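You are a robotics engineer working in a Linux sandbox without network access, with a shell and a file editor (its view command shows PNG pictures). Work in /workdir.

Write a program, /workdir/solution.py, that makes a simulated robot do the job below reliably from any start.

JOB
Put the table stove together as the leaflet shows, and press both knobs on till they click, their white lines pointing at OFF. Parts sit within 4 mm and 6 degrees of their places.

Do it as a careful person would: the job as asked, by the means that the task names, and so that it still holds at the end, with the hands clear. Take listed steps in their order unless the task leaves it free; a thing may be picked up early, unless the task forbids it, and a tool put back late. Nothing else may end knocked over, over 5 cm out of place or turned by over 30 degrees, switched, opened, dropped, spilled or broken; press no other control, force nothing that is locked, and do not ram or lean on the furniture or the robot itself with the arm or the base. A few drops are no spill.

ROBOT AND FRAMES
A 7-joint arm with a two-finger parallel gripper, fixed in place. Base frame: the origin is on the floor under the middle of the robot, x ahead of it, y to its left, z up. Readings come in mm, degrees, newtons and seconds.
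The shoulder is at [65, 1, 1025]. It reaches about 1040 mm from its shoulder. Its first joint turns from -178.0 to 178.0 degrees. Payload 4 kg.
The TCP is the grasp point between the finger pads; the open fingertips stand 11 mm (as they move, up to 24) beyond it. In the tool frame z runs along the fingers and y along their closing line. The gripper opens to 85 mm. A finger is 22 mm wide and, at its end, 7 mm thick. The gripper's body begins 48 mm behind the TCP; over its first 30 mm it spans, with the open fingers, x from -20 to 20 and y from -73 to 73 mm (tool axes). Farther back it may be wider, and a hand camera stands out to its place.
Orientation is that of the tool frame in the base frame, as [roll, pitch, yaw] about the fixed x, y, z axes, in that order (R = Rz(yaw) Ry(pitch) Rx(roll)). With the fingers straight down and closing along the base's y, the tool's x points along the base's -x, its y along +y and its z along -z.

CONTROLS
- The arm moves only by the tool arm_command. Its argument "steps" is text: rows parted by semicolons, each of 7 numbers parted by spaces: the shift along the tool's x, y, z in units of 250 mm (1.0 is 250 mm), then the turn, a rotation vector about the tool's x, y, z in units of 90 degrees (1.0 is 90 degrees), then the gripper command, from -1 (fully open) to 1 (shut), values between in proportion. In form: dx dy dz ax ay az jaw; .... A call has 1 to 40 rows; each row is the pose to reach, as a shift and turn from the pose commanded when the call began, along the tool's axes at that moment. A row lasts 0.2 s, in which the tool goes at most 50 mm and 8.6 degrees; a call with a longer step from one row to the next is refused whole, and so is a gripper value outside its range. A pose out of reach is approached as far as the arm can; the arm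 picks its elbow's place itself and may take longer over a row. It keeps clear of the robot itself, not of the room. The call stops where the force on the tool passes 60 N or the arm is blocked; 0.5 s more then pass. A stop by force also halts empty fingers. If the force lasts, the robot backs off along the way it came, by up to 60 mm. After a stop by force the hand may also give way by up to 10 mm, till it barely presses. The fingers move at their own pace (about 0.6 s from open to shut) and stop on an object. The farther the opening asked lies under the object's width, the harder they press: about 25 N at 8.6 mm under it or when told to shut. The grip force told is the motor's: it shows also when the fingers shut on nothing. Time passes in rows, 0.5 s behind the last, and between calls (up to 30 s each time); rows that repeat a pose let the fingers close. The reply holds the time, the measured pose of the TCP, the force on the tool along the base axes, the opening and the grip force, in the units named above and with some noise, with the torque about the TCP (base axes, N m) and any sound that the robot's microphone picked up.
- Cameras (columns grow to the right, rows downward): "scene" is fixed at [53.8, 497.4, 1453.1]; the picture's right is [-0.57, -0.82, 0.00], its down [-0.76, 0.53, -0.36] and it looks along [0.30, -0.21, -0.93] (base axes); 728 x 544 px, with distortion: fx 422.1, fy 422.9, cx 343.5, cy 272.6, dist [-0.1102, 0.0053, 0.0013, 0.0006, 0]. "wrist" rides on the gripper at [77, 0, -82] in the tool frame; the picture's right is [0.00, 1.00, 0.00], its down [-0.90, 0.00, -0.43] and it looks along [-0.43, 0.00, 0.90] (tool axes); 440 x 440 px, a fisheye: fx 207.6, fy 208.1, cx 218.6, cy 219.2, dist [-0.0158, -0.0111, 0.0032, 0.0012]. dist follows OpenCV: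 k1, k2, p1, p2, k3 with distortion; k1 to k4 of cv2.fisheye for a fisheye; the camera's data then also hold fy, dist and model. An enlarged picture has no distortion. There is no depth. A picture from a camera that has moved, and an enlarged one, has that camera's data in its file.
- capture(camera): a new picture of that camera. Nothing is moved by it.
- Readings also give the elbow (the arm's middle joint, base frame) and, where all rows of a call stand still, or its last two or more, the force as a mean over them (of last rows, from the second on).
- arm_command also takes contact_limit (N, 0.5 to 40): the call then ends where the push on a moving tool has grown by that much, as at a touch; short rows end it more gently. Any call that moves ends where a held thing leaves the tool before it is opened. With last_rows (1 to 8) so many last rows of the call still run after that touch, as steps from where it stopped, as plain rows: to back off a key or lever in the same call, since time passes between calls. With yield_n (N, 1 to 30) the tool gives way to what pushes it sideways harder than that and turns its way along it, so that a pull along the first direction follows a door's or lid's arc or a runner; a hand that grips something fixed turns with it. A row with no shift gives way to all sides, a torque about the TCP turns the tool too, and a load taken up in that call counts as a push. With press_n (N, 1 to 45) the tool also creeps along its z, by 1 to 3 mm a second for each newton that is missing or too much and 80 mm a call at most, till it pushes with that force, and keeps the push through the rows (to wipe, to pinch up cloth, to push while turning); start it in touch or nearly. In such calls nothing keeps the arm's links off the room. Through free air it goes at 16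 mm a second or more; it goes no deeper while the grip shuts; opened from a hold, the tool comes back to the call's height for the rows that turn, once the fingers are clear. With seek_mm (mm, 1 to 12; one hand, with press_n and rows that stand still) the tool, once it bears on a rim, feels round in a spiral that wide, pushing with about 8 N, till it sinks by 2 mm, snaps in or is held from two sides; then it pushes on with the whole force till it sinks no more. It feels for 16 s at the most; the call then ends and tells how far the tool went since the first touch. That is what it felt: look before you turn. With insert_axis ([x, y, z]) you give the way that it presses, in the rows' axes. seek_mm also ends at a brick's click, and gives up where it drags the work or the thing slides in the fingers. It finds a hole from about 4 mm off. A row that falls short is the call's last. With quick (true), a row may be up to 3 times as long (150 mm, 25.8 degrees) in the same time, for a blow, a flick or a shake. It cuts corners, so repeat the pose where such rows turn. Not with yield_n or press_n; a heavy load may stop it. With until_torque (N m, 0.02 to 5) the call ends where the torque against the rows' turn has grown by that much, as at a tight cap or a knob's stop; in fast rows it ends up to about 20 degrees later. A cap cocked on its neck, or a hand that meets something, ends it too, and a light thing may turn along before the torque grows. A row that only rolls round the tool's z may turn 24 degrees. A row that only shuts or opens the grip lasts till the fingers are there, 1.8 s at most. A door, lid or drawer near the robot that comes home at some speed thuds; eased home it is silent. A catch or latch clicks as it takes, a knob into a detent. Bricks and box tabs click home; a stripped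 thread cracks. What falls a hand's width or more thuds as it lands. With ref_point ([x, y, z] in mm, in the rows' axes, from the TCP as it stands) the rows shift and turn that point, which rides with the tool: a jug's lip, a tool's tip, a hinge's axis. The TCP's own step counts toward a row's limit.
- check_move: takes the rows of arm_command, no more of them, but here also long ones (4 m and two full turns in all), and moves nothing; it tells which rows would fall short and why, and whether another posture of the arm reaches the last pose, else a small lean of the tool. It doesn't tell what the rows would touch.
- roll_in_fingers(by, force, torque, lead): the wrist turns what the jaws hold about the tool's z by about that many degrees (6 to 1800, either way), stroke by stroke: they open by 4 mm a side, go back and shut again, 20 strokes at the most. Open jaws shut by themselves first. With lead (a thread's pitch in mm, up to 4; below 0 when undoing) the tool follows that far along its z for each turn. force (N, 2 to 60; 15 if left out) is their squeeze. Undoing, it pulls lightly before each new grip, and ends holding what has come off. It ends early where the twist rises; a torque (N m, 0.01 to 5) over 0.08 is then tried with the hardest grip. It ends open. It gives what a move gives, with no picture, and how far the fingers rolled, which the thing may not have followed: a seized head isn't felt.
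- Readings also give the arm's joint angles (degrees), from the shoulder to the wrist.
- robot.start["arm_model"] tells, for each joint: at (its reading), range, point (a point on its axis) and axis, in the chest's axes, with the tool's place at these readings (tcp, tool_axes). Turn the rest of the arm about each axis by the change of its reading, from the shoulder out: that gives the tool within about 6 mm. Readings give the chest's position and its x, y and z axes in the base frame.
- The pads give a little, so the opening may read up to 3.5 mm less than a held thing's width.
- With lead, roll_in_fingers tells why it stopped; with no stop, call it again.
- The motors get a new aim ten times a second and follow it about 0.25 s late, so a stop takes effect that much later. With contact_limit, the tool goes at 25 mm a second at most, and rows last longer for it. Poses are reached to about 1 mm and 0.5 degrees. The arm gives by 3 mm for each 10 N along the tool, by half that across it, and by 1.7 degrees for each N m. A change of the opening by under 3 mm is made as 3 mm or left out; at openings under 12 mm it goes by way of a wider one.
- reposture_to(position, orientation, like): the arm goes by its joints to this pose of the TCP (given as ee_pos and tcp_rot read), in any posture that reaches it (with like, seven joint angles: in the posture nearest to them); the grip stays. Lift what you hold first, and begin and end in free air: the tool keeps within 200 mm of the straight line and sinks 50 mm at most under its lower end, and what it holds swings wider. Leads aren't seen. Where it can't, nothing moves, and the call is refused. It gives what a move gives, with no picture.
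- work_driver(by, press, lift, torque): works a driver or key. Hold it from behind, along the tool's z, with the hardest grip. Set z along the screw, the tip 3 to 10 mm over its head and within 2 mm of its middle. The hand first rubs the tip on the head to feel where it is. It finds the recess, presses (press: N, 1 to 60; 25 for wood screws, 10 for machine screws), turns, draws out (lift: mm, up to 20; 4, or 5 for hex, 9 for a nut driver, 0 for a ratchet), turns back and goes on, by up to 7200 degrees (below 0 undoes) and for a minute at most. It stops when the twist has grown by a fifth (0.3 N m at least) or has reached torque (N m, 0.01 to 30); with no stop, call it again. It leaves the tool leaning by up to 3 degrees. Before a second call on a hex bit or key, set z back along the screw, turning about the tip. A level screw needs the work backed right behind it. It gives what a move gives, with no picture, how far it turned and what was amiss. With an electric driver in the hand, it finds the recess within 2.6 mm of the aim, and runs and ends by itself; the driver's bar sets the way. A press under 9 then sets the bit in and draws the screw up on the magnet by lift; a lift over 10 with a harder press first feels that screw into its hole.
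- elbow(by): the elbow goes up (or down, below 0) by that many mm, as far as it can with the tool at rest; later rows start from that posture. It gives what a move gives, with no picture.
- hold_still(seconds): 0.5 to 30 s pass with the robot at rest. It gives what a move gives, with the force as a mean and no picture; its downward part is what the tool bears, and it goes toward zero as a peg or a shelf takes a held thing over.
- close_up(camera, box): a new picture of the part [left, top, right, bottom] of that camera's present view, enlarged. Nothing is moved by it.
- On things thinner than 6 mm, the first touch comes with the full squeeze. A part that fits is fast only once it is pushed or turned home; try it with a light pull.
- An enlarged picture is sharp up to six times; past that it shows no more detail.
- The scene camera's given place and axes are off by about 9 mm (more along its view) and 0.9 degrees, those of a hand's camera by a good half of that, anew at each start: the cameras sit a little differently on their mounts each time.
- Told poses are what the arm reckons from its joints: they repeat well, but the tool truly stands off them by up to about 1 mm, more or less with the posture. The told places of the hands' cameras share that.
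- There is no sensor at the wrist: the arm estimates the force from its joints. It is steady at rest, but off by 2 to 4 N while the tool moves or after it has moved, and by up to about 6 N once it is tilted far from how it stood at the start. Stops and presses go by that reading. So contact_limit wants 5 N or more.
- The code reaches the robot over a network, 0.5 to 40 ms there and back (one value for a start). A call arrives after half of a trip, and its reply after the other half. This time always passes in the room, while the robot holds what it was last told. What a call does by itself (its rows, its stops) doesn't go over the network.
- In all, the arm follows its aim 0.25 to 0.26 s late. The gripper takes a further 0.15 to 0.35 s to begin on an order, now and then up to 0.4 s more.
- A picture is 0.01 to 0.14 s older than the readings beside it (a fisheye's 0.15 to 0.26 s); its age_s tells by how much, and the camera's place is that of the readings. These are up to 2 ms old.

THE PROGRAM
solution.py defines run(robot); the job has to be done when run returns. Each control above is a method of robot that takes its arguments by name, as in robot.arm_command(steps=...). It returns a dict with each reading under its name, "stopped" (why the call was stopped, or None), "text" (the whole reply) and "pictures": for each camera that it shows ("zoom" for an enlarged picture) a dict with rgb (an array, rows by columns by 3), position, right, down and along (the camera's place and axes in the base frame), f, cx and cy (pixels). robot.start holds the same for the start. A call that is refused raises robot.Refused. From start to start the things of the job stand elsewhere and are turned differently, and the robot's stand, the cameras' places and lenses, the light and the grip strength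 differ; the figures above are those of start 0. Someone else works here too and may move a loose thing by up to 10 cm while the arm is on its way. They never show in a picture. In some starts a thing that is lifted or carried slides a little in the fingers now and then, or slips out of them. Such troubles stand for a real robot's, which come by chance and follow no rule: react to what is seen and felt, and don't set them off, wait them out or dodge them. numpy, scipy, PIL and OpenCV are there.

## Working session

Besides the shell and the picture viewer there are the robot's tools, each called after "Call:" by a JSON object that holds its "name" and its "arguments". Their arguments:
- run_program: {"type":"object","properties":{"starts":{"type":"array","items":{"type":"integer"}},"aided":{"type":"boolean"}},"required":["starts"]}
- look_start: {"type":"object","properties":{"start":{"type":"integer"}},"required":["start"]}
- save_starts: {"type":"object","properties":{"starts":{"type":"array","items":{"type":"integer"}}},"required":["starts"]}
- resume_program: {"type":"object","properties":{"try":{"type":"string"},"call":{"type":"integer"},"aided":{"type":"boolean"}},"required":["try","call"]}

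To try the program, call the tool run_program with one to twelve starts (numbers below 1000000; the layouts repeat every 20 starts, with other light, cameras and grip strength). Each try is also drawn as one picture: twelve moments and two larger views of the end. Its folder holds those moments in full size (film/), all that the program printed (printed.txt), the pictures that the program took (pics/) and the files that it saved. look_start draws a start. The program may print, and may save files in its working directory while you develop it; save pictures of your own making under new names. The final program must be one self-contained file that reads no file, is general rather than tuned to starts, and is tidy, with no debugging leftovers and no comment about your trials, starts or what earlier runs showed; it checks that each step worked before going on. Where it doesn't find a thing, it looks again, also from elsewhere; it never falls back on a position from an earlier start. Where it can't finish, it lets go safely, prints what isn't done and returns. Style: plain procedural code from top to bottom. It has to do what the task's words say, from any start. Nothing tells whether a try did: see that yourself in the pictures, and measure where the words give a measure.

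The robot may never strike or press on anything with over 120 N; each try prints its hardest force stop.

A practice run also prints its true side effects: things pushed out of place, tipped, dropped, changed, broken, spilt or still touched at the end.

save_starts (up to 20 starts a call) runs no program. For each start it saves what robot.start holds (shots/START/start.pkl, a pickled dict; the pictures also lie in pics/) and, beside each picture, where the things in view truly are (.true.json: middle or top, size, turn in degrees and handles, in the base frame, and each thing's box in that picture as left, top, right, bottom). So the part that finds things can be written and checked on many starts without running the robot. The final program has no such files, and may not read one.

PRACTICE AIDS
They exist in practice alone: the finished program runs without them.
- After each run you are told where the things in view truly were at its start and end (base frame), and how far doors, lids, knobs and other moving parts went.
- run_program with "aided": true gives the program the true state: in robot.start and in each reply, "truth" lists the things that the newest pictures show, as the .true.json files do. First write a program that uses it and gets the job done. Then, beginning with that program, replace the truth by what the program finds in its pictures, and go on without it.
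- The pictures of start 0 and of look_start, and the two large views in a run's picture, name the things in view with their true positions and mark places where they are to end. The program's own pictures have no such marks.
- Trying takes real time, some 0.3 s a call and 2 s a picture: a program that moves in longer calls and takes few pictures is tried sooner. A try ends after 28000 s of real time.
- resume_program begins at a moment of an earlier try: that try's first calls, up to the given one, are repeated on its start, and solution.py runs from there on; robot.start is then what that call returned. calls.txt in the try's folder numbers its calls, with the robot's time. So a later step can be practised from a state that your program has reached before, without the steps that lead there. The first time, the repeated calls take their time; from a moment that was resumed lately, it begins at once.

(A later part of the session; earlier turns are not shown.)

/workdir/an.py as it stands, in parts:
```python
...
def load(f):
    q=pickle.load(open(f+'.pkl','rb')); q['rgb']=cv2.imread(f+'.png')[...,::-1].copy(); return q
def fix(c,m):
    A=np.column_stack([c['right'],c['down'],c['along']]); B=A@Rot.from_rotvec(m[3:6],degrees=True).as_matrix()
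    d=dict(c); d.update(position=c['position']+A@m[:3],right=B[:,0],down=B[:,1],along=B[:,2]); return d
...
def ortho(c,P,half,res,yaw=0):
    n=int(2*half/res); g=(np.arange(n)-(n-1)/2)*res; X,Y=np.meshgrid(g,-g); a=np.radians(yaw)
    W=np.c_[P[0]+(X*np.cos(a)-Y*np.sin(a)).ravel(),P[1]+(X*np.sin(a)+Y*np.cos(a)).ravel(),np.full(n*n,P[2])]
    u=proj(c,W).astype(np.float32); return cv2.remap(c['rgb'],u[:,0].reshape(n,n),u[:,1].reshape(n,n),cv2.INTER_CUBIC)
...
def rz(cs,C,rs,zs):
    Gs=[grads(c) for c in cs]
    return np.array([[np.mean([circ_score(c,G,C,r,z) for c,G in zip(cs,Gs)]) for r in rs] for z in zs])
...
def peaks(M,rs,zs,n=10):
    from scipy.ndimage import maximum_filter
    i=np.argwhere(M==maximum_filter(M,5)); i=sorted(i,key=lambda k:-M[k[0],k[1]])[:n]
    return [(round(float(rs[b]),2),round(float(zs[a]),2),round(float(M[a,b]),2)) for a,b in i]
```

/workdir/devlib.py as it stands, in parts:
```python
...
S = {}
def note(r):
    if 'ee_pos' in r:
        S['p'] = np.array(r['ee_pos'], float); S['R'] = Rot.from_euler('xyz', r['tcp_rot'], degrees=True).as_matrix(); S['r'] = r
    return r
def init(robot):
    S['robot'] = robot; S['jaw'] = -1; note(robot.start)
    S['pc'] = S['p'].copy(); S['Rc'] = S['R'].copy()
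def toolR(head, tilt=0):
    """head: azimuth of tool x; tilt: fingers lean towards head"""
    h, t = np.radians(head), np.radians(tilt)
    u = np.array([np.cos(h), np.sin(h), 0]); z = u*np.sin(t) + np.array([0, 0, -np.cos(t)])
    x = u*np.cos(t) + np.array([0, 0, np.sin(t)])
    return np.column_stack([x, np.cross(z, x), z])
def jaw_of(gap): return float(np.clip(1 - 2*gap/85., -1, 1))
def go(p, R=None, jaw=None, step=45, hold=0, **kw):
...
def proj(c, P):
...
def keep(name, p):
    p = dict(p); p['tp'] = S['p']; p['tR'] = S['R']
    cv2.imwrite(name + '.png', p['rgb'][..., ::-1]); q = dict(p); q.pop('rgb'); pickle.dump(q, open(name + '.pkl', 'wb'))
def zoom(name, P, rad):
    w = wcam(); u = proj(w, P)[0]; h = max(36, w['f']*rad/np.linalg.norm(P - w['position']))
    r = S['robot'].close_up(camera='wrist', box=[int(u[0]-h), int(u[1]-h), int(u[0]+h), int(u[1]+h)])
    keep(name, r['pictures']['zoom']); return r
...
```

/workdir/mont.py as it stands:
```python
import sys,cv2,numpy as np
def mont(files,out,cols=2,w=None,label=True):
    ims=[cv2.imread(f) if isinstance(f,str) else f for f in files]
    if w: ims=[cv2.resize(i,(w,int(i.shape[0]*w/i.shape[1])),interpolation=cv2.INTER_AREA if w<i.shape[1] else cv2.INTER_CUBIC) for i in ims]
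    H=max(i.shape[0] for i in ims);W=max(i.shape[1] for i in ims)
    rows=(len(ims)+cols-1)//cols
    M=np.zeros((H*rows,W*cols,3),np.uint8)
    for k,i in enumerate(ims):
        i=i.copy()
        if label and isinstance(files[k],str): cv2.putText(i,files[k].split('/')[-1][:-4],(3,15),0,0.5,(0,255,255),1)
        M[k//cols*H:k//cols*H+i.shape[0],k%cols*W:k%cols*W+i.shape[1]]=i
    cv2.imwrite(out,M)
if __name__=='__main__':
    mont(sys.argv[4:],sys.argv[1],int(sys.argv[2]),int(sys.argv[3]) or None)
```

```bash
cd /workdir/runs/007_start4; sed -e "s/\[{'name': 'table stove.*//" -e 's/stopped in row \([0-9]*\): the force.*/STOPROW \1/' printed.txt | grep -v ^STOP | cut -c1-260; python3 ../../mont.py ../../v/a.png 6 320 tray[LR]_{in,over,done}.png cup[LR]_{in,over,done}.png head[LR]_{in,over,done}.png cap_{in,over,done}.png f47.png f12.png hand.png
```

```text
85 10.439081077550895 t: 14.8 ee_pos: [540.1, 29.9, 750.6] tcp_rot: [-179.9, -0.2, 0.2] ft_force: [-0.6, 0.0, 1.7] moment: [0.0, 0.08, 0.01] finger_gap: 85.3 grip_force: 0.2 STOPROW 14
    t: 16.3 ee_pos: [540.1, 29.9, 750.7] tcp_rot: [-179.9, -0.2, 0.2] ft_force: [-0.8, -0.2, 1.5] mean force: [-0.69, -0.12, 1.45] moment: [0.04, 0.06, 0.03] finger_gap: 85.3 grip_force: 0.4
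59 18.98451802624504 t: 23.0 ee_pos: [539.9, 29.8, 758.8] tcp_rot: [180.0, -0.2, 0.2] ft_force: [-0.2, 0.4, 2.9] moment: [-0.14, 0.06, 0.16] finger_gap: 59.2 grip_force: 0.5 STOPROW 15
    t: 24.5 ee_pos: [540.0, 29.8, 758.8] tcp_rot: [-179.9, -0.2, 0.2] ft_force: [-0.3, 0.3, 2.4] mean force: [-0.28, 0.35, 2.48] moment: [-0.12, 0.04, 0.19] finger_gap: 59.2 grip_force: 0.1
47 21.438527922214902 t: 31.6 ee_pos: [540.3, 30.3, 761.0] tcp_rot: [180.0, -0.1, 0.2] ft_force: [0.5, 1.0, 1.9] moment: [-0.27, 0.35, 0.07] finger_gap: 47.3 grip_force: 0.1 STOPROW 17
    t: 33.1 ee_pos: [540.7, 30.3, 761.1] tcp_rot: [-179.9, -0.2, 0.2] ft_force: [0.8, 1.1, 1.1] mean force: [0.76, 1.06, 1.17] moment: [-0.23, 0.32, 0.12] finger_gap: 47.3 grip_force: 0.0
28 23.820851641924015 t: 39.9 ee_pos: [540.1, 29.9, 763.3] tcp_rot: [180.0, -0.1, 0.2] ft_force: [-0.7, 1.2, 3.7] moment: [-0.14, 0.15, 0.04] finger_gap: 28.6 grip_force: 0.0 STOPROW 15
    t: 41.4 ee_pos: [540.3, 29.9, 763.3] tcp_rot: [-179.9, -0.2, 0.2] ft_force: [-0.4, 1.3, 3.4] mean force: [-0.46, 1.22, 3.38] moment: [-0.17, 0.16, 0.04] finger_gap: 28.6 grip_force: 0.1
12 24.53941284262553 t: 47.8 ee_pos: [540.1, 30.0, 764.1] tcp_rot: [-179.9, -0.2, 0.2] ft_force: [-0.9, 1.1, 2.1] moment: [-0.13, 0.13, 0.18] finger_gap: 12.2 grip_force: 0.1 STOPROW 13
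    t: 49.3 ee_pos: [540.3, 30.0, 764.1] tcp_rot: [-179.9, -0.2, 0.2] ft_force: [-0.8, 1.1, 1.8] mean force: [-0.77, 1.04, 1.79] moment: [-0.13, 0.12, 0.16] finger_gap: 12.2 grip_force: 0.0
0 24.339551280283196 t: 56.5 ee_pos: [540.0, 30.0, 763.5] tcp_rot: [-179.9, -0.1, 0.2] ft_force: [-0.5, 0.6, 2.5] moment: [-0.09, 0.09, -0.11] finger_gap: 0.0 grip_force: 32.4 STOPROW 17
    t: 58.0 ee_pos: [540.4, 30.0, 763.5] tcp_rot: [-179.9, -0.2, 0.2] ft_force: [-0.2, 0.5, 1.8] mean force: [-0.19, 0.51, 1.89] moment: [-0.08, 0.04, -0.09] finger_gap: 0.0 grip_force: 32.3
drip tray grip t: 69.2 ee_pos: [50.3, 601.6, 765.3] tcp_rot: [-179.8, 0.1, 44.8] ft_force: [-0.2, 0.8, 1.3] mean force: [-0.21, 0.87, 1.56] moment: [0.04, 0.12, 0.04] finger_gap: 48.3 grip_force: 44.7
  lift t: 71.0 ee_pos: [50.2, 602.1, 804.9] tcp_rot: [-179.8, 0.2, 44.8] ft_force: [-0.9, 0.4, -0.2] mean force: [-0.93, 0.36, 0.02] moment: [-0.07, 0.06, -0.08] finger_gap: 48.3 grip_force: 45.1 
  down 810.67606813987 t: 79.7 ee_pos: [362.4, 571.0, 835.2] tcp_rot: [180.0, -0.3, 45.0] ft_force: [0.5, 0.3, 1.1] moment: [-0.08, -0.08, 0.19] finger_gap: 48.3 grip_force: 44.6 STOPROW 18
    810.67606813987 t: 81.2 ee_pos: [362.4, 571.0, 835.2] tcp_rot: [180.0, -0.3, 45.0] ft_force: [-0.3, 0.2, 1.1] mean force: [0.12, 0.22, 0.97] moment: [-0.07, -0.07, 0.19] finger_gap: 48.3 grip_force: 44.7
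   [{'name': 'drip tray', 'centre': [363.0, 572.0, 816.0], 'size': [140.0, 140.0, 12.0], 'yaw': 122.0, 'tilt': 0, 'foot_top_z': [810.0, 822.0]}, {'name': 'drip tray', 'centre': [635.0, -26.0, 746.0], 'size': [140.0, 140.0, 12.0], 'yaw': -27.0, 'tilt': 0, 'foot
drip tray grip t: 92.8 ee_pos: [633.9, -26.2, 767.2] tcp_rot: [179.7, 0.2, 44.9] ft_force: [-0.7, 0.7, 2.3] mean force: [-0.84, 0.7, 2.21] moment: [-0.03, 0.0, 0.2] finger_gap: 48.3 grip_force: 44.1
  lift t: 94.5 ee_pos: [634.7, -26.0, 807.6] tcp_rot: [179.8, 0.2, 44.9] ft_force: [-0.9, 1.4, -1.2] mean force: [-0.83, 1.31, -0.92] moment: [-0.14, 0.02, -0.25] finger_gap: 48.3 grip_force: 44.8 
  down 812.77606813987 t: 103.5 ee_pos: [551.0, 377.3, 837.3] tcp_rot: [179.7, 0.2, 45.0] ft_force: [-1.6, -0.4, 1.4] moment: [0.16, -0.18, 0.25] finger_gap: 48.3 grip_force: 45.6 STOPROW 17
    812.77606813987 t: 105.0 ee_pos: [550.2, 377.0, 837.3] tcp_rot: [179.7, 0.2, 44.9] ft_force: [-0.4, -0.2, 1.6] mean force: [-0.64, -0.15, 1.32] moment: [0.16, -0.02, 0.25] finger_gap: 48.3 grip_force: 45.0
   [{'name': 'drip tray', 'centre': [363.0, 572.0, 816.0], 'size': [140.0, 140.0, 12.0], 'yaw': 122.0, 'tilt': 0, 'foot_top_z': [810.0, 822.0]}, {'name': 'drip tray', 'centre': [551.0, 378.0, 816.0], 'size': [140.0, 140.0, 12.0], 'yaw': -28.0, 'tilt': 0, 'foot
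large burner cup grip t: 116.0 ee_pos: [151.1, 457.3, 779.8] tcp_rot: [-179.8, -0.1, 44.8] ft_force: [-0.5, 1.0, 1.5] mean force: [-0.18, 0.75, 1.29] moment: [0.12, 0.28, 0.15] finger_gap: 58.8 grip_force: 38.6
  lift t: 117.7 ee_pos: [151.4, 457.1, 819.5] tcp_rot: [-179.9, -0.1, 44.8] ft_force: [-0.6, 0.3, -1.0] mean force: [-0.59, 0.29, -0.92] moment: [-0.02, 0.07, -0.06] finger_gap: 58.8 grip_force: 39.1 
  down 812.515481973755 t: 126.2 ee_pos: [363.1, 570.6, 851.5] tcp_rot: [-179.9, -0.1, 44.8] ft_force: [-0.1, 0.2, 1.6] moment: [0.0, 0.09, 0.21] finger_gap: 58.8 grip_force: 38.6 STOPROW 19
    812.515481973755 t: 127.8 ee_pos: [363.1, 570.7, 851.5] tcp_rot: [-179.9, -0.1, 44.8] ft_force: [-0.1, 0.4, 1.3] mean force: [-0.09, 0.31, 1.46] moment: [-0.02, 0.11, 0.19] finger_gap: 58.8 grip_force: 38.8
   [{'name': 'large burner cup', 'centre': [364.0, 572.0, 828.0], 'size': [59.0, 59.0, 32.0], 'yaw': 62.0, 'tilt': 0, 'foot_top_z': [812.0, 844.0]}]
small burner cup grip t: 138.8 ee_pos: [439.3, 98.8, 782.2] tcp_rot: [179.9, -0.1, 45.4] ft_force: [0.4, 0.1, 2.5] mean force: [0.06, -0.07, 2.15] moment: [-0.06, 0.03, 0.06] finger_gap: 46.9 grip_force: 39.7
  lift t: 140.5 ee_pos: [439.4, 98.9, 821.9] tcp_rot: [-180.0, 0.0, 45.4] ft_force: [-0.4, 1.8, -1.0] mean force: [-0.42, 1.68, -0.98] moment: [-0.25, -0.05, -0.04] finger_gap: 46.9 grip_force: 40.2 
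  down 812.7614720777851 t: 149.1 ee_pos: [551.2, 377.0, 854.2] tcp_rot: [179.9, 0.0, 45.4] ft_force: [0.2, -0.6, 1.1] moment: [0.01, 0.24, 0.11] finger_gap: 46.9 grip_force: 40.3 STOPROW 18
    812.7614720777851 t: 150.6 ee_pos: [551.2, 377.0, 854.2] tcp_rot: [-180.0, 0.0, 45.4] ft_force: [0.3, -0.5, 1.3] mean force: [0.24, -0.53, 1.35] moment: [-0.02, 0.24, 0.09] finger_gap: 46.9 grip_force: 39.8
   [{'name': 'small burner cup', 'centre': [552.0, 378.0, 828.0], 'size': [47.0, 47.0, 32.0], 'yaw': 87.0, 'tilt': 0, 'foot_top_z': [812.0, 844.0]}]
large burner head grip t: 162.6 ee_pos: [242.0, 358.1, 767.0] tcp_rot: [-179.9, 0.0, 44.9] ft_force: [-0.4, 0.9, 1.7] mean force: [-0.34, 0.59, 1.6] moment: [0.05, 0.09, 0.03] finger_gap: 58.5 grip_force: 40.2
  lift t: 164.3 ee_pos: [242.9, 358.1, 807.7] tcp_rot: [-179.9, 0.1, 44.9] ft_force: [0.7, 0.0, -3.3] mean force: [0.82, -0.03, -3.11] moment: [-0.06, 0.4, -0.1] finger_gap: 58.5 grip_force: 40.1 
  down 837.9154819737549 t: 172.4 ee_pos: [363.8, 571.9, 864.9] tcp_rot: [-179.9, 0.0, 44.9] ft_force: [-0.2, -0.5, 2.2] moment: [0.12, 0.18, 0.09] finger_gap: 58.5 grip_force: 40.6 STOPROW 17
    837.9154819737549 t: 173.9 ee_pos: [363.8, 571.9, 864.9] tcp_rot: [-179.9, 0.0, 44.9] ft_force: [-0.2, -0.4, 2.1] mean force: [-0.23, -0.45, 2.19] moment: [0.09, 0.17, 0.07] finger_gap: 58.5 grip_force: 39.6
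   [{'name': 'large burner head', 'centre': [363.0, 572.0, 847.0], 'size': [59.0, 59.0, 19.0], 'yaw': -68.0, 'tilt': 0, 'foot_top_z': [838.0, 857.0]}]
small burner head grip t: 184.8 ee_pos: [366.9, 156.3, 770.1] tcp_rot: [-179.9, 0.1, 44.9] ft_force: [-0.4, 0.8, 2.0] mean force: [-0.35, 0.76, 1.94] moment: [-0.07, 0.16, -0.01] finger_gap: 46.9 grip_force: 40.4
  lift t: 186.5 ee_pos: [366.4, 156.5, 809.5] tcp_rot: [-179.8, 0.1, 44.9] ft_force: [0.0, 1.4, -2.1] mean force: [-0.22, 1.31, -1.94] moment: [-0.26, -0.08, -0.26] finger_gap: 46.9 grip_force: 39.9 
  down 838.361472077785 t: 195.5 ee_pos: [550.4, 375.4, 867.8] tcp_rot: [-179.9, 0.1, 44.9] ft_force: [1.6, 0.4, 2.8] moment: [-0.12, 0.21, 0.11] finger_gap: 46.9 grip_force: 40.2 STOPROW 18
    838.361472077785 t: 197.0 ee_pos: [550.4, 375.4, 867.8] tcp_rot: [-179.9, 0.1, 44.9] ft_force: [1.5, 0.4, 2.3] mean force: [1.52, 0.44, 2.41] moment: [-0.13, 0.23, 0.09] finger_gap: 46.9 grip_force: 40.0
   [{'name': 'small burner head', 'centre': [551.0, 376.0, 847.0], 'size': [47.0, 47.0, 19.0], 'yaw': -31.0, 'tilt': 0, 'foot_top_z': [838.0, 857.0]}]
simmer cap grip t: 208.6 ee_pos: [188.3, 305.8, 771.5] tcp_rot: [-179.9, 0.1, 44.9] ft_force: [0.7, 0.1, 1.3] mean force: [0.65, 0.02, 1.27] moment: [-0.06, 0.19, 0.01] finger_gap: 27.9 grip_force: 38.7
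  lift t: 210.3 ee_pos: [188.8, 306.0, 810.6] tcp_rot: [-179.9, 0.1, 44.9] ft_force: [-0.2, 0.3, -0.6] mean force: [-0.2, 0.18, -0.61] moment: [0.01, 0.23, -0.18] finger_gap: 27.9 grip_force: 38.5 
  down 848.5791483580759 t: 218.9 ee_pos: [362.4, 570.9, 880.4] tcp_rot: [179.9, 0.0, 44.9] ft_force: [-0.2, 0.3, 2.7] moment: [-0.23, 0.06, 0.21] finger_gap: 27.9 grip_force: 38.4 STOPROW 18
    848.5791483580759 t: 220.4 ee_pos: [362.5, 571.0, 880.4] tcp_rot: [179.9, 0.0, 44.9] ft_force: [-0.1, 0.6, 2.4] mean force: [-0.16, 0.48, 2.45] moment: [-0.22, 0.08, 0.19] finger_gap: 27.9 grip_force: 38.4
   [{'name': 'simmer cap', 'centre': [363.0, 571.0, 858.0], 'size': [28.0, 28.0, 19.0], 'yaw': -49.0, 'tilt': 0, 'foot_top_z': [849.0, 868.0]}]
```

View /workdir/v/a.png

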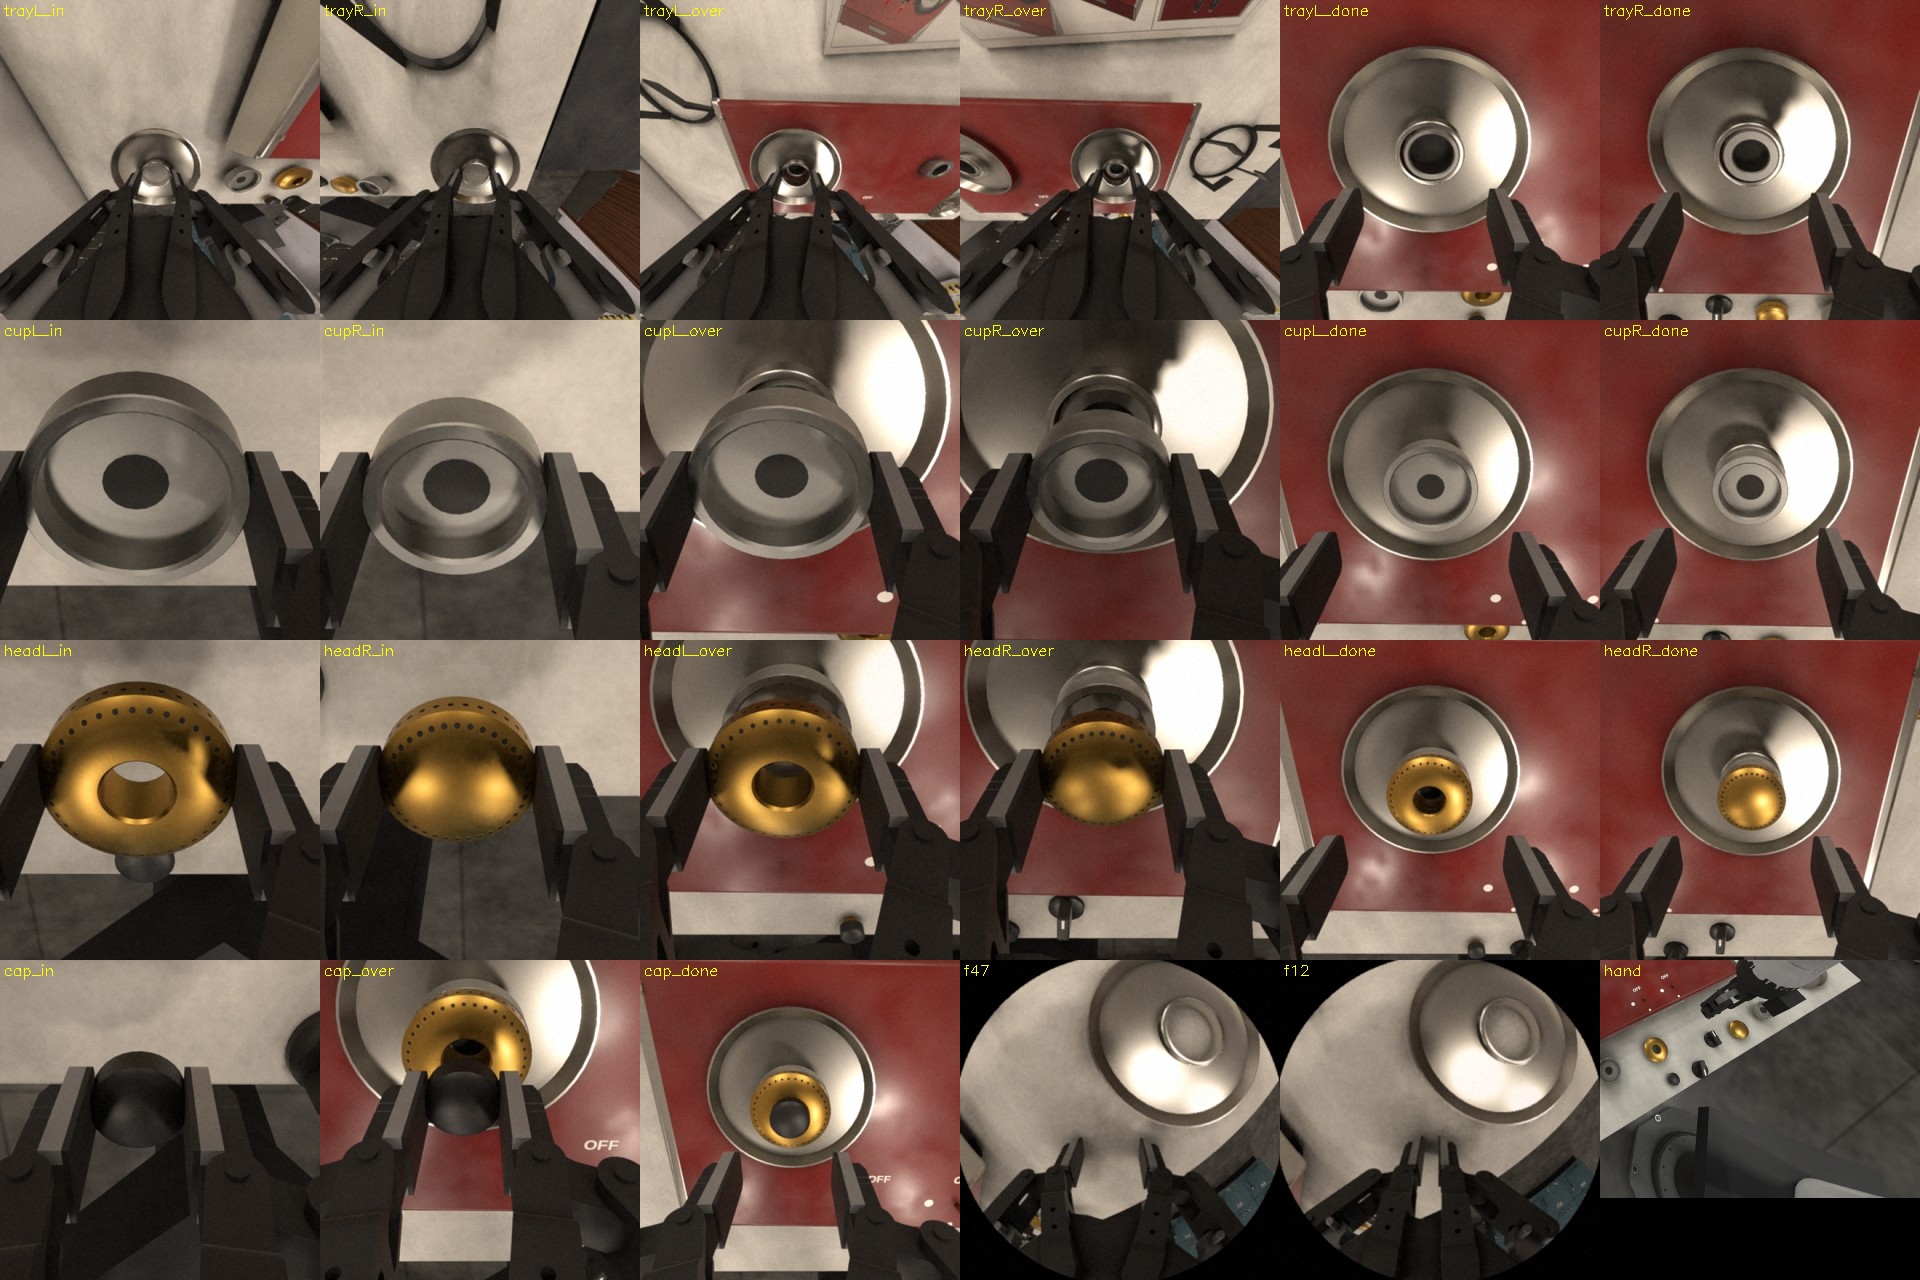

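```bash
cd /workdir; cat > a4.py <<'EOF'
from an import *
from mont import mont
D='runs/005_start4/'; x=np.load('m4.npy'); m=x[:6]
c0=np.array([444,446,0.]); a=np.radians(-46); ex=np.array([np.cos(a),np.sin(a),0]); ey=np.array([-np.sin(a),np.cos(a),0])
def grid(im,half,res,st=10):
    im=im[...,::-1].copy(); n=im.shape[0]
    for g in np.arange(-(half//st)*st,half,st):
        p=int(round((n-1)/2+g/res)); o=im.copy(); cv2.line(o,(p,0),(p,n),(0,255,0) if g else (0,0,255),1); cv2.line(o,(0,p),(n,p),(0,255,0) if g else (0,0,255),1); im=cv2.addWeighted(im,.75,o,.25,0)
    return im
def plane(c,O,U,V,half,res):
    n=int(2*half/res); g=(np.arange(n)-(n-1)/2)*res; X,Y=np.meshgrid(g,-g)
    u=proj(c,O+X.reshape(-1,1)*U+Y.reshape(-1,1)*V).astype(np.float32); return cv2.remap(c['rgb'],u[:,0].reshape(n,n),u[:,1].reshape(n,n),cv2.INTER_CUBIC)
cs=[fix(load(D+'pan_support%d'%k),m) for k in range(3)]
ims=[grid(ortho(cs[1],[304,848,804],90,.3,-39),90,.3)]
rs=np.arange(60,82,.2); zs=np.arange(756,736,-.4); print(peaks(rz(cs,(304,848),rs,zs),rs,zs))
a=np.radians(-39); U=np.array([np.cos(a),np.sin(a),0]); V=np.array([-np.sin(a),np.cos(a),0])
ims.append(grid(plane(cs[2],np.array([304,848,770])+U*45-V*2.5,U,np.array([0,0,1]),45,.15),45,.15))
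ks=[fix(load(D+'stove_knob%d'%k),m) for k in range(3)]
ims.append(grid(ortho(ks[0],[236,243,766],24,.08,110),24,.08,5))
a=np.radians(110); U=np.array([np.cos(a),np.sin(a),0]); V=np.array([-np.sin(a),np.cos(a),0])
ims.append(grid(plane(ks[2],np.array([236,243,755]),V,np.array([0,0,1]),24,.08),24,.08,5))
P=x[6:].reshape(4,3); sp=c0+ex*(-55.3)+ey*(-94.9)+[0,0,815]
ims.append(grid(plane(fix(load(D+'sl2'),m),sp,ex,np.array([0,0,1]),15,.05),15,.05,5))
ims.append(grid(ortho(fix(load(D+'dots0'),m),c0-ex*10.5-ey*95+[0,0,809.6],90,.3,-46),90,.3))
mont(ims,'v/a.png',3)
EOF
python3 a4.py
```

```text
[(70.6, 741.2, 1.75), (80.2, 744.4, 1.74), (71.4, 745.2, 1.59), (68.2, 749.6, 1.47), (66.4, 751.6, 1.44), (73.8, 753.6, 1.4), (79.0, 736.8, 1.36)]
```

View /workdir/v/a.png

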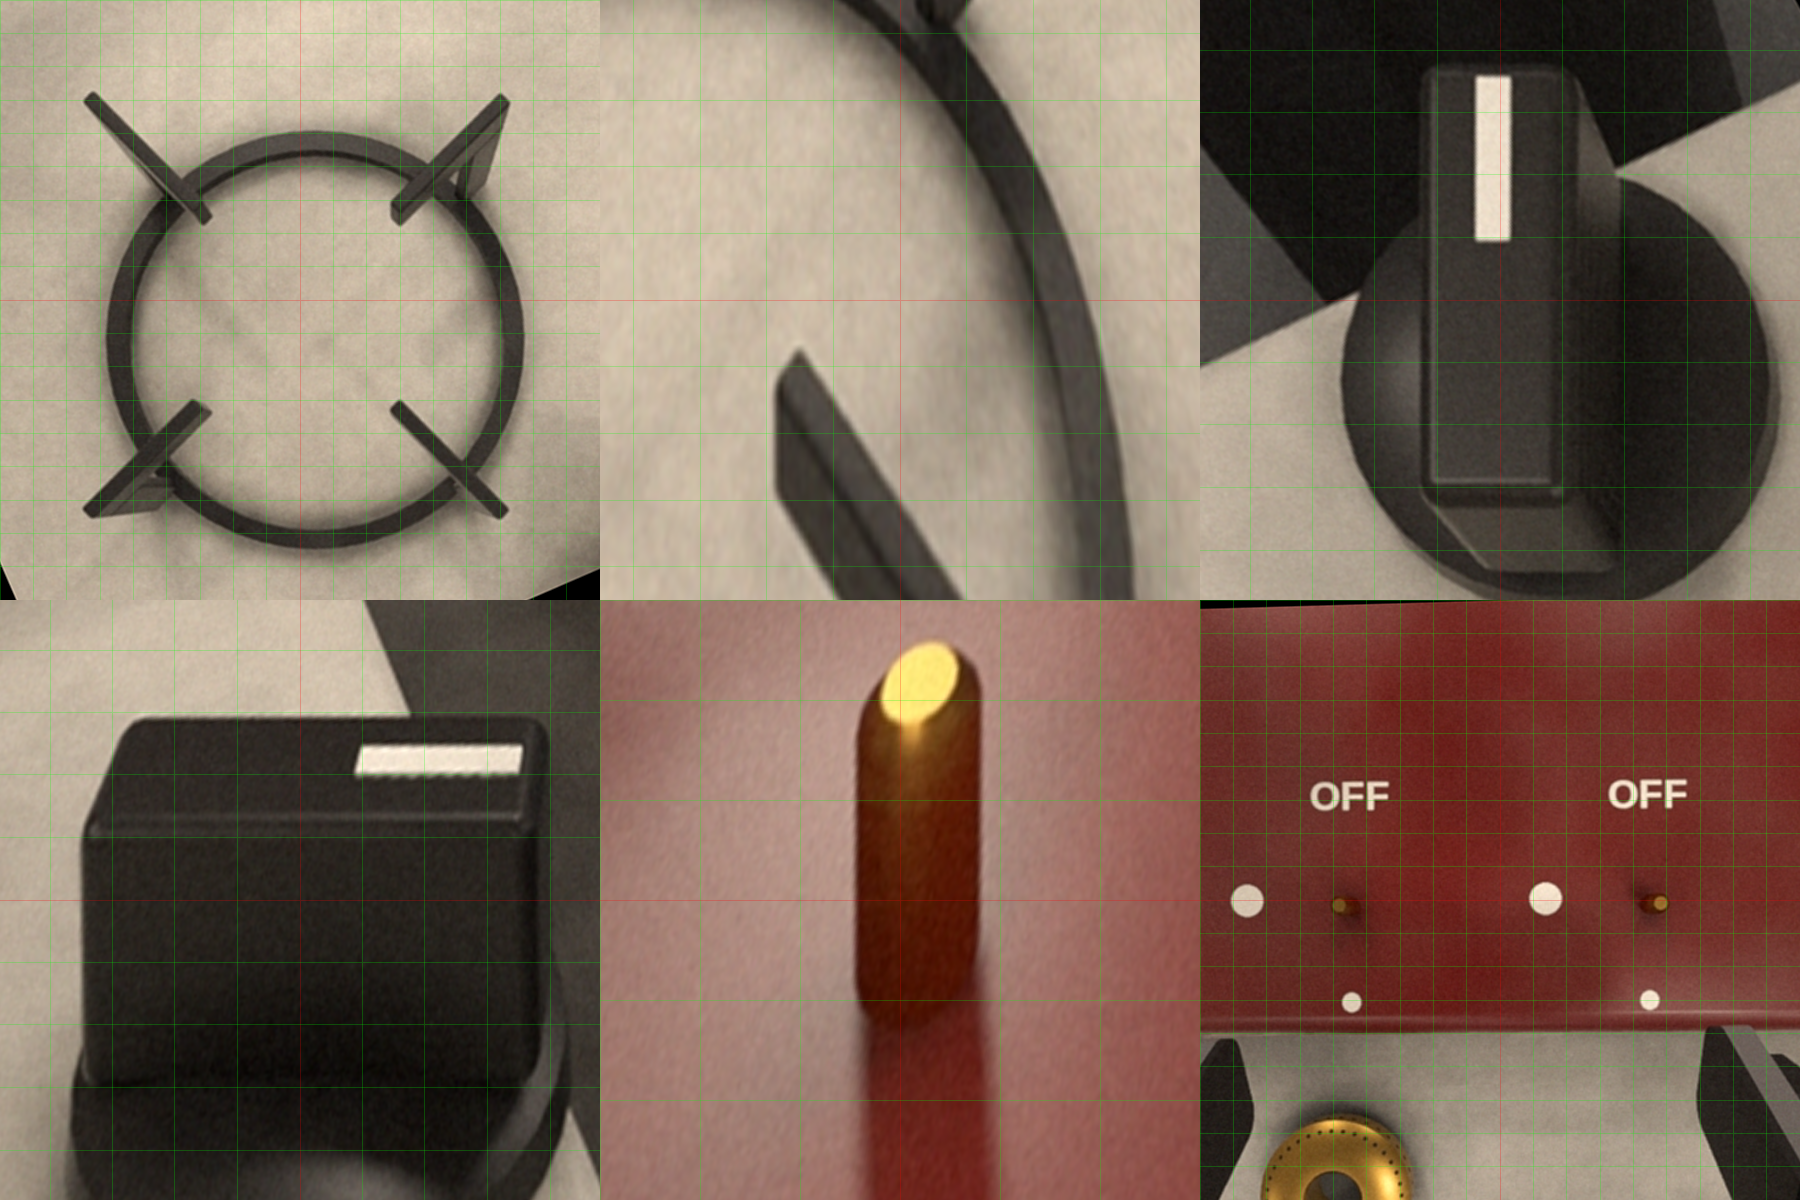

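```bash
cd /workdir; tail -3 runs/007_start4/calls.txt; cat > ex.py <<'EOF'
def ext(gap): return np.sqrt(57.15**2 - (gap/2 - 4.9)**2) - 32.6
def short(r): return ' '.join(l for l in r['text'].split('\n') if not any(k in l for k in ['chest', 'elbow', 'joints allow', 'joint angles']))
Z = np.array([0, 0, 1.])
def U(a): return np.array([np.cos(np.radians(a)), np.sin(np.radians(a)), 0])
def tr(r, name): return [(t['centre'], t['yaw'], t['tilt']) for t in r['truth'] if t['name'] == name]
def run(robot):
    init(robot)
    S['w0'] = robot.capture(camera='wrist')['pictures']['wrist']
    TL = np.array([363.1, 571.3, 0]); TR = np.array([551, 377, 0])
    for tag, P, hd, dest, hd2, tilt in [('panL', np.array([304, 848, 0.]), 96, TL, 89.4, 28), ('panR', np.array([755, 168, 0.]), 15, TR, -0.6, 10)]:
        def pose(P, hd, z):
            R = toolR(hd, tilt); return P - U(hd)*54 + Z*(z + 59) - R[:, 2]*(24.3 - 11), R
        p, R = pose(P, hd, 740)
        go(S['p'] + Z*40); go(p + Z*150, R, jaw=jaw_of(28)); go(p + Z*30); go(p, step=10, hold=1)
        r = go(p, jaw=1, hold=5); print(tag, 'grip', short(r))
        r = go(p + Z*40, step=10, hold=3); print('  lift', short(r))
        r = robot.capture(camera='wrist'); keep(tag + '_in', r['pictures']['wrist']); print(tr(r, 'pan support'))
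        go(p + Z*150, step=20)
        p, R = pose(dest, hd2, 810)
        go(p + Z*80, R, step=30, hold=2)
        r = robot.capture(camera='wrist'); keep(tag + '_over', r['pictures']['wrist']); print(tr(r, 'pan support'))
        go(p + Z*25, step=20, hold=2)
        r = robot.capture(camera='wrist'); keep(tag + '_over2', r['pictures']['wrist']); print(tr(r, 'pan support'))
        r = go(p - Z*8, step=1.5, contact_limit=6); print('  down', S['p'] - p, short(r))
        r = go(S['pc'], jaw=jaw_of(20), hold=4); r = go(S['pc'] + Z*80, hold=2)
        r = robot.capture(camera='wrist'); keep(tag + '_done', r['pictures']['wrist']); print(tr(r, 'pan support'))
    c0 = np.array([444, 446, 0.]); ex, ey = U(-46), U(44)
    for tag, P, yaw, dest in [('knobL', np.array([235.2, 242.0, 0]), 110, c0 - ex*55.3 - ey*94.9), ('knobR', np.array([320, 219., 0]), -50, c0 + ex*34.4 - ey*94.4)]:
        hd = yaw + 90; hd2 = 44.4
        if tag == 'knobL': hd -= 180; hd2 -= 180; hd2 += 360
        h = 11 + ext(12)
        go(S['p']*[1, 1, 0] + Z*960); go(P + Z*960, toolR(hd), jaw=jaw_of(32)); go(P + Z*(740 + h + 30)); go(P + Z*(740 + h), step=10, hold=1)
        r = go(P + Z*(740 + h), jaw=1, hold=5); print(tag, 'grip', short(r))
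        r = go(P + Z*(740 + h + 40), step=15, hold=3); print('  lift', short(r))
        zoom(tag + '_in', S['p'] - Z*(h - 18), 32)
        go(P + Z*930)
        if tag == 'knobL':
            go(dest + Z*930, toolR(-45)); hd2 = -135.6
        r = go(dest + Z*930, toolR(hd2)); print(r['text'])
        r = go(dest + Z*(810 + h + 28), hold=2); r = zoom(tag + '_over', S['p'] - Z*(h - 10), 45); print(tr(r, 'stove knob'))
        r = go(dest + Z*(810 + h - 8), step=1.5, contact_limit=6); print('  down', S['p'][2] - h, short(r))
        for k in range(8):
            p = S['pc'] - Z*1.5
            d = 1.5
            r = note(robot.arm_command(steps='0 0 %f 0 0 0 1;0 0 %f 0 0 0 1;0 0 %f 0 0 0 1' % ((d/250,)*3))); print('  push', S['p'][2] - h, short(r))
            if r['ft_force'][2] > 35: break
        S['pc'] = S['p'].copy()
        r = note(robot.arm_command(steps='0 0 %f 0 0 0 1;0 0 %f 0 0 0 1' % ((-r['ft_force'][2]*0.3/250,)*2))); print('  relax', S['p'][2] - h, short(r))
        S['pc'] = S['p'].copy()
        r = go(S['pc'], jaw=jaw_of(28), hold=4); r = go(S['pc'] + Z*60, hold=2)
        r = zoom(tag + '_done', dest + Z*830, 50); print(tr(r, 'stove knob'))
        go(dest + Z*950); go(dest + Z*950, toolR(-45)); go(dest + Z*950, toolR(45))
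EOF
cat devlib.py ex.py > solution.py
```

```text
144 223.6 s arm_command
145 223.6 s close_up
146 224.3 s arm_command
```

Call:
{"name": "resume_program", "arguments": {"try": "007_start4", "call": 146, "aided": true}}

```text
start 4: the program ran to its end; ended at 355 s after 88 calls; force stops 0; side effects: none; picture: runs/008_start4/film.png
truly, at the start (base frame, mm): table stove middle [444.0, 446.0, 782.0], turned -46.0 degrees; drip tray middle [51.0, 601.0, 746.0], turned 122.0 degrees; large burner cup middle [153.0, 458.0, 756.0], turned 62.0 degrees; large burner head middle [243.0, 357.0, 749.0], turned -69.0 degrees; pan support middle [304.0, 848.0, 772.0], turned -39.0 degrees; drip tray middle [635.0, -26.0, 746.0], turned -27.0 degrees; small burner cup middle [440.0, 99.0, 756.0], turned 87.0 degrees; small burner head middle [368.0, 157.0, 749.0], turned -31.0 degrees; pan support middle [755.0, 168.0, 772.0], turned -30.0 degrees; simmer cap middle [189.0, 306.0, 749.0], turned -48.0 degrees; stove knob middle [236.0, 243.0, 753.0], turned 110.0 degrees; stove knob middle [320.0, 219.0, 753.0], turned -50.0 degrees
truly, at the end (base frame, mm): table stove middle [444.0, 446.0, 782.0], turned -46.0 degrees; drip tray middle [363.0, 572.0, 816.0], turned 122.0 degrees; large burner cup middle [364.0, 572.0, 828.0], turned 62.0 degrees; large burner head middle [363.0, 572.0, 847.0], turned -68.0 degrees; pan support middle [363.0, 573.0, 842.0], turned -46.0 degrees; drip tray middle [551.0, 378.0, 816.0], turned -28.0 degrees; small burner cup middle [551.0, 377.0, 828.0], turned 87.0 degrees; small burner head middle [551.0, 376.0, 847.0], turned -31.0 degrees; pan support middle [551.0, 377.0, 842.0], turned -46.0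 degrees; simmer cap middle [363.0, 572.0, 858.0], turned -49.0 degrees; stove knob middle [337.0, 420.0, 824.0], turned -45.0 degrees; stove knob middle [400.0, 355.0, 824.0], turned -45.0 degrees; stove leaflet middle [747.0, 597.0, 873.0], turned -43.0 degrees
sked; the commanded pose now lies on the row's line, as far along as the tool got [400.  355.7 837.5] [400.1 355.9 847.5]
  down 811.9605871573744 t: 334.7 ee_pos: [400.1, 355.9, 847.5] tcp_rot: [179.6, -0.3, 44.5] ft_force: [-0.5, 0.0, 2.0] moment: [-0.03, 0.06, 0.05] finger_gap: 12.9 grip_force: 44.4 stopped in row 21: the force on the tool changed by as much as was asked; the commanded pose now lies on the row's line, as far along as the tool got
  push 811.8605871573744 t: 335.8 ee_pos: [400.2, 355.9, 847.4] tcp_rot: [179.6, -0.3, 44.5] ft_force: [-0.3, 0.1, 3.9] mean force: [-0.32, 0.08, 3.72] moment: [-0.03, 0.09, 0.04] finger_gap: 12.9 grip_force: 45.0
  push 811.8605871573744 t: 336.9 ee_pos: [400.3, 356.0, 847.4] tcp_rot: [179.6, -0.3, 44.5] ft_force: [-1.1, -0.7, 7.7] mean force: [-1.04, -0.7, 7.54] moment: [-0.09, 0.1, 0.05] finger_gap: 12.9 grip_force: 44.8
  push 811.7605871573744 t: 338.0 ee_pos: [400.3, 356.0, 847.3] tcp_rot: [179.6, -0.3, 44.5] ft_force: [-1.5, -1.2, 9.5] mean force: [-1.5, -1.19, 9.47] moment: [-0.09, 0.13, 0.06] finger_gap: 12.9 grip_force: 44.8
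  push 811.7605871573744 t: 339.1 ee_pos: [400.3, 356.0, 847.3] tcp_rot: [179.6, -0.3, 44.5] ft_force: [-2.2, -2.0, 13.1] mean force: [-2.26, -2.0, 13.04] moment: [-0.13, 0.18, 0.05] finger_gap: 12.9 grip_force: 45.3
  push 811.6605871573745 t: 340.2 ee_pos: [400.3, 355.9, 847.2] tcp_rot: [179.6, -0.3, 44.5] ft_force: [-2.6, -2.5, 14.9] mean force: [-2.62, -2.44, 14.93] moment: [-0.14, 0.18, 0.06] finger_gap: 12.9 grip_force: 44.6
  push 811.6605871573745 t: 341.4 ee_pos: [400.4, 355.9, 847.2] tcp_rot: [179.6, -0.3, 44.5] ft_force: [-3.3, -3.3, 18.5] mean force: [-3.4, -3.31, 18.53] moment: [-0.17, 0.21, 0.05] finger_gap: 12.9 grip_force: 44.8
  push 811.5605871573745 t: 342.5 ee_pos: [400.4, 355.9, 847.1] tcp_rot: [179.6, -0.4, 44.5] ft_force: [-3.8, -3.8, 20.4] mean force: [-3.81, -3.8, 20.4] moment: [-0.17, 0.23, 0.07] finger_gap: 12.9 grip_force: 44.6
  push 810.8605871573744 t: 343.6 ee_pos: [400.2, 355.7, 846.4] tcp_rot: [179.7, -0.3, 44.5] ft_force: [-4.2, -3.9, 22.7] mean force: [-4.25, -4.05, 22.65] moment: [-0.28, 0.29, 0.06] finger_gap: 12.9 grip_force: 45.0 heard: snap
  relax 810.9605871573744 t: 344.5 ee_pos: [400.2, 355.6, 846.5] tcp_rot: [179.7, -0.4, 44.5] ft_force: [-1.7, -1.2, 9.8] moment: [-0.14, 0.17, 0.06] finger_gap: 12.9 grip_force: 44.6
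STOP None [400.2 355.6 906.5] [400.3 355.7 902.1]
[([337.0, 420.0, 824.0], -45.0, 0), ([400.0, 355.0, 824.0], -45.0, 0)]
```

```bash
cd /workdir/runs/008_start4; sed -e 's/stopped in row \([0-9]*\): the force.*/STOPROW \1/' -e 's/mean force: [^]]*]//' printed.txt | cut -c1-230 | head -62; python3 ../../mont.py ../../v/a.png 5 380 pan[LR]_{in,over,over2,done}.png knob[LR]_{in,over,done}.png
```

```text
panL grip t: 233.0 ee_pos: [309.5, 788.1, 810.5] tcp_rot: [180.0, -28.1, 96.3] ft_force: [0.1, 0.6, 0.1]  moment: [0.17, 0.25, 0.22] finger_gap: 4.8 grip_force: 43.3
  lift t: 234.9 ee_pos: [309.6, 787.5, 850.0] tcp_rot: [-179.9, -27.8, 96.3] ft_force: [-0.5, 1.0, -2.6]  moment: [-0.1, -0.02, -0.07] finger_gap: 4.8 grip_force: 42.8
[([303.0, 847.0, 811.0], -39.0, 0), ([755.0, 168.0, 772.0], -30.0, 0)]
[([363.0, 573.0, 922.0], -46.0, 0), ([755.0, 168.0, 772.0], -30.0, 0)]
[([363.0, 572.0, 867.0], -46.0, 0), ([755.0, 168.0, 772.0], -30.0, 0)]
STOP STOPROW 21
  down [0.33086187 1.24066857 0.05679701] t: 246.9 ee_pos: [362.8, 512.3, 880.8] tcp_rot: [-179.9, -28.0, 89.3] ft_force: [-0.3, -0.4, -1.6] moment: [-0.25, 0.09, -0.01] finger_gap: 4.8 grip_force: 43.3 STOPROW 21
[([363.0, 573.0, 842.0], -46.0, 0), ([755.0, 168.0, 772.0], -30.0, 0)]
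panR grip t: 259.1 ee_pos: [700.4, 153.2, 811.6] tcp_rot: [180.0, -10.0, 14.9] ft_force: [-0.1, 0.3, 0.3]  moment: [-0.21, 0.25, -0.01] finger_gap: 4.8 grip_force: 42.6
  lift t: 261.0 ee_pos: [700.4, 153.1, 851.5] tcp_rot: [-180.0, -9.8, 14.9] ft_force: [0.5, 0.3, -2.9]  moment: [-0.14, 0.4, -0.15] finger_gap: 4.8 grip_force: 42.7
[([363.0, 573.0, 842.0], -46.0, 0), ([755.0, 168.0, 812.0], -30.0, 0)]
[([363.0, 573.0, 842.0], -46.0, 0), ([551.0, 377.0, 922.0], -45.0, 0)]
[([363.0, 573.0, 842.0], -46.0, 0), ([551.0, 376.0, 867.0], -46.0, 0)]
STOP STOPROW 20
  down [-0.79356672 -0.78966115 -0.39794312] t: 271.9 ee_pos: [493.9, 376.8, 881.7] tcp_rot: [179.9, -10.1, -0.6] ft_force: [-0.2, 0.4, -0.4] moment: [-0.07, 0.26, 0.09] finger_gap: 4.8 grip_force: 42.4 STOPROW 20
[([363.0, 573.0, 842.0], -46.0, 0), ([551.0, 377.0, 842.0], -46.0, 0)]
knobL grip t: 283.1 ee_pos: [236.0, 241.1, 775.2] tcp_rot: [-179.7, -0.2, 20.0] ft_force: [0.0, 1.1, 0.4]  moment: [-0.18, 0.01, 0.02] finger_gap: 13.3 grip_force: 44.4
  lift t: 284.8 ee_pos: [236.4, 241.1, 815.4] tcp_rot: [-179.7, -0.2, 20.0] ft_force: [-0.4, 0.5, -0.7]  moment: [-0.12, 0.1, -0.12] finger_gap: 13.3 grip_force: 45.1
t: 291.2
ee_pos: [337.7, 419.4, 930.4]
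tcp_rot: [179.8, 0.1, -135.5]
ft_force: [0.8, 0.4, 0.5]
moment: [-0.03, 0.28, -0.08]
finger_gap: 12.9
grip_force: 44.4
joint angles: [76.3, 34.1, 32.8, 86.0, -19.7, 65.5, -175.3]
elbow: [122.9, 229.9, 1371.0]
joints allow a turn about the tool's z of: [30.0, -360.0]
chest position: [-0.3, 0.0, 1024.7]
chest axes: [[1.0, 0.0, 0.0], [0.0, 1.0, 0.0], [0.0, 0.0, 1.0]]
[([338.0, 420.0, 851.0], -46.0, 1), ([320.0, 219.0, 753.0], -50.0, 0)]
STOP STOPROW 21
  down 811.9605871573744 t: 297.2 ee_pos: [337.2, 419.2, 847.5] tcp_rot: [179.9, 0.0, -135.4] ft_force: [-0.7, 0.4, 2.2] moment: [-0.13, 0.13, 0.22] finger_gap: 12.9 grip_force: 44.6 STOPROW 21
  push 811.8605871573744 t: 298.3 ee_pos: [337.3, 419.3, 847.4] tcp_rot: [179.9, -0.1, -135.4] ft_force: [-2.4, -1.1, 5.8]  moment: [-0.14, 0.18, 0.24] finger_gap: 12.9 grip_force: 45.0
  push 811.7605871573744 t: 299.4 ee_pos: [337.2, 419.3, 847.3] tcp_rot: [179.9, 0.0, -135.4] ft_force: [-1.4, -0.8, 7.4]  moment: [-0.16, 0.19, 0.25] finger_gap: 12.9 grip_force: 44.5
  push 811.7605871573744 t: 300.5 ee_pos: [337.2, 419.3, 847.3] tcp_rot: [179.9, -0.1, -135.4] ft_force: [-3.2, -2.1, 9.7]  moment: [-0.18, 0.22, 0.25] finger_gap: 12.9 grip_force: 45.1
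  push 811.6605871573745 t: 301.7 ee_pos: [337.2, 419.3, 847.2] tcp_rot: [179.9, 0.0, -135.4] ft_force: [-2.5, -2.2, 12.9]  moment: [-0.22, 0.19, 0.25] finger_gap: 12.9 grip_force: 44.5
  push 811.5605871573745 t: 302.8 ee_pos: [337.3, 419.3, 847.1] tcp_rot: [179.8, -0.1, -135.4] ft_force: [-4.1, -3.3, 15.4]  moment: [-0.25, 0.26, 0.25] finger_gap: 12.9 grip_force: 44.8
  push 811.4605871573744 t: 303.9 ee_pos: [337.2, 419.2, 847.0] tcp_rot: [179.8, 0.0, -135.4] ft_force: [-3.4, -3.5, 18.5]  moment: [-0.24, 0.24, 0.23] finger_gap: 12.9 grip_force: 44.7
  push 810.4605871573744 t: 305.0 ee_pos: [336.9, 419.4, 846.0] tcp_rot: [179.9, -0.2, -135.4] ft_force: [-5.8, -4.1, 19.5]  moment: [-0.33, 0.27, 0.23] finger_gap: 12.9 grip_force: 44.7 heard: snap
  push 810.4605871573744 t: 306.1 ee_pos: [336.9, 419.4, 846.0] tcp_rot: [179.9, -0.2, -135.4] ft_force: [-6.0, -4.8, 22.9]  moment: [-0.37, 0.24, 0.25] finger_gap: 13.3 grip_force: 44.6
  relax 810.4605871573744 t: 307.0 ee_pos: [336.9, 419.4, 846.0] tcp_rot: [179.8, -0.1, -135.4] ft_force: [-3.4, -2.0, 9.7] moment: [-0.17, 0.22, 0.23] finger_gap: 12.9 grip_force: 44.4
[([337.0, 420.0, 824.0], -45.0, 0), ([320.0, 219.0, 753.0], -50.0, 0)]
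STOP None [337.3 419.9 950. ] [338.6 419.9 946.2]
knobR grip t: 324.4 ee_pos: [320.6, 219.4, 775.5] tcp_rot: [179.9, -0.1, 40.0] ft_force: [-0.5, 1.0, 1.4]  moment: [-0.03, 0.01, 0.03] finger_gap: 13.3 grip_force: 44.8
  lift t: 326.2 ee_pos: [320.4, 218.5, 815.2] tcp_rot: [179.9, -0.1, 40.0] ft_force: [-0.7, -0.2, -1.3]  moment: [-0.13, 0.1, -0.16] finger_gap: 12.9 grip_force: 45.1
t: 328.6
ee_pos: [399.4, 355.6, 929.7]
tcp_rot: [179.6, -0.2, 44.5]
ft_force: [-1.3, 1.6, -0.5]
moment: [-0.29, -0.11, -0.03]
finger_gap: 12.9
grip_force: 45.1
joint angles: [48.2, 30.4, 2.9, 87.7, -1.2, 61.8, -0.7]
elbow: [206.0, 156.0, 1387.0]
joints allow a turn about the tool's z of: [220.0, -230.0]
chest position: [-0.3, 0.0, 1024.7]
chest axes: [[1.0, 0.0, 0.0], [0.0, 1.0, 0.0], [0.0, 0.0, 1.0]]
[([337.0, 420.0, 824.0], -45.0, 0), ([399.0, 355.0, 851.0], -45.0, 0)]
STOP STOPROW 21
  down 811.9605871573744 t: 334.7 ee_pos: [400.1, 355.9, 847.5] tcp_rot: [179.6, -0.3, 44.5] ft_force: [-0.5, 0.0, 2.0] moment: [-0.03, 0.06, 0.05] finger_gap: 12.9 grip_force: 44.4 STOPROW 21
  push 811.8605871573744 t: 335.8 ee_pos: [400.2, 355.9, 847.4] tcp_rot: [179.6, -0.3, 44.5] ft_force: [-0.3, 0.1, 3.9]  moment: [-0.03, 0.09, 0.04] finger_gap: 12.9 grip_force: 45.0
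```

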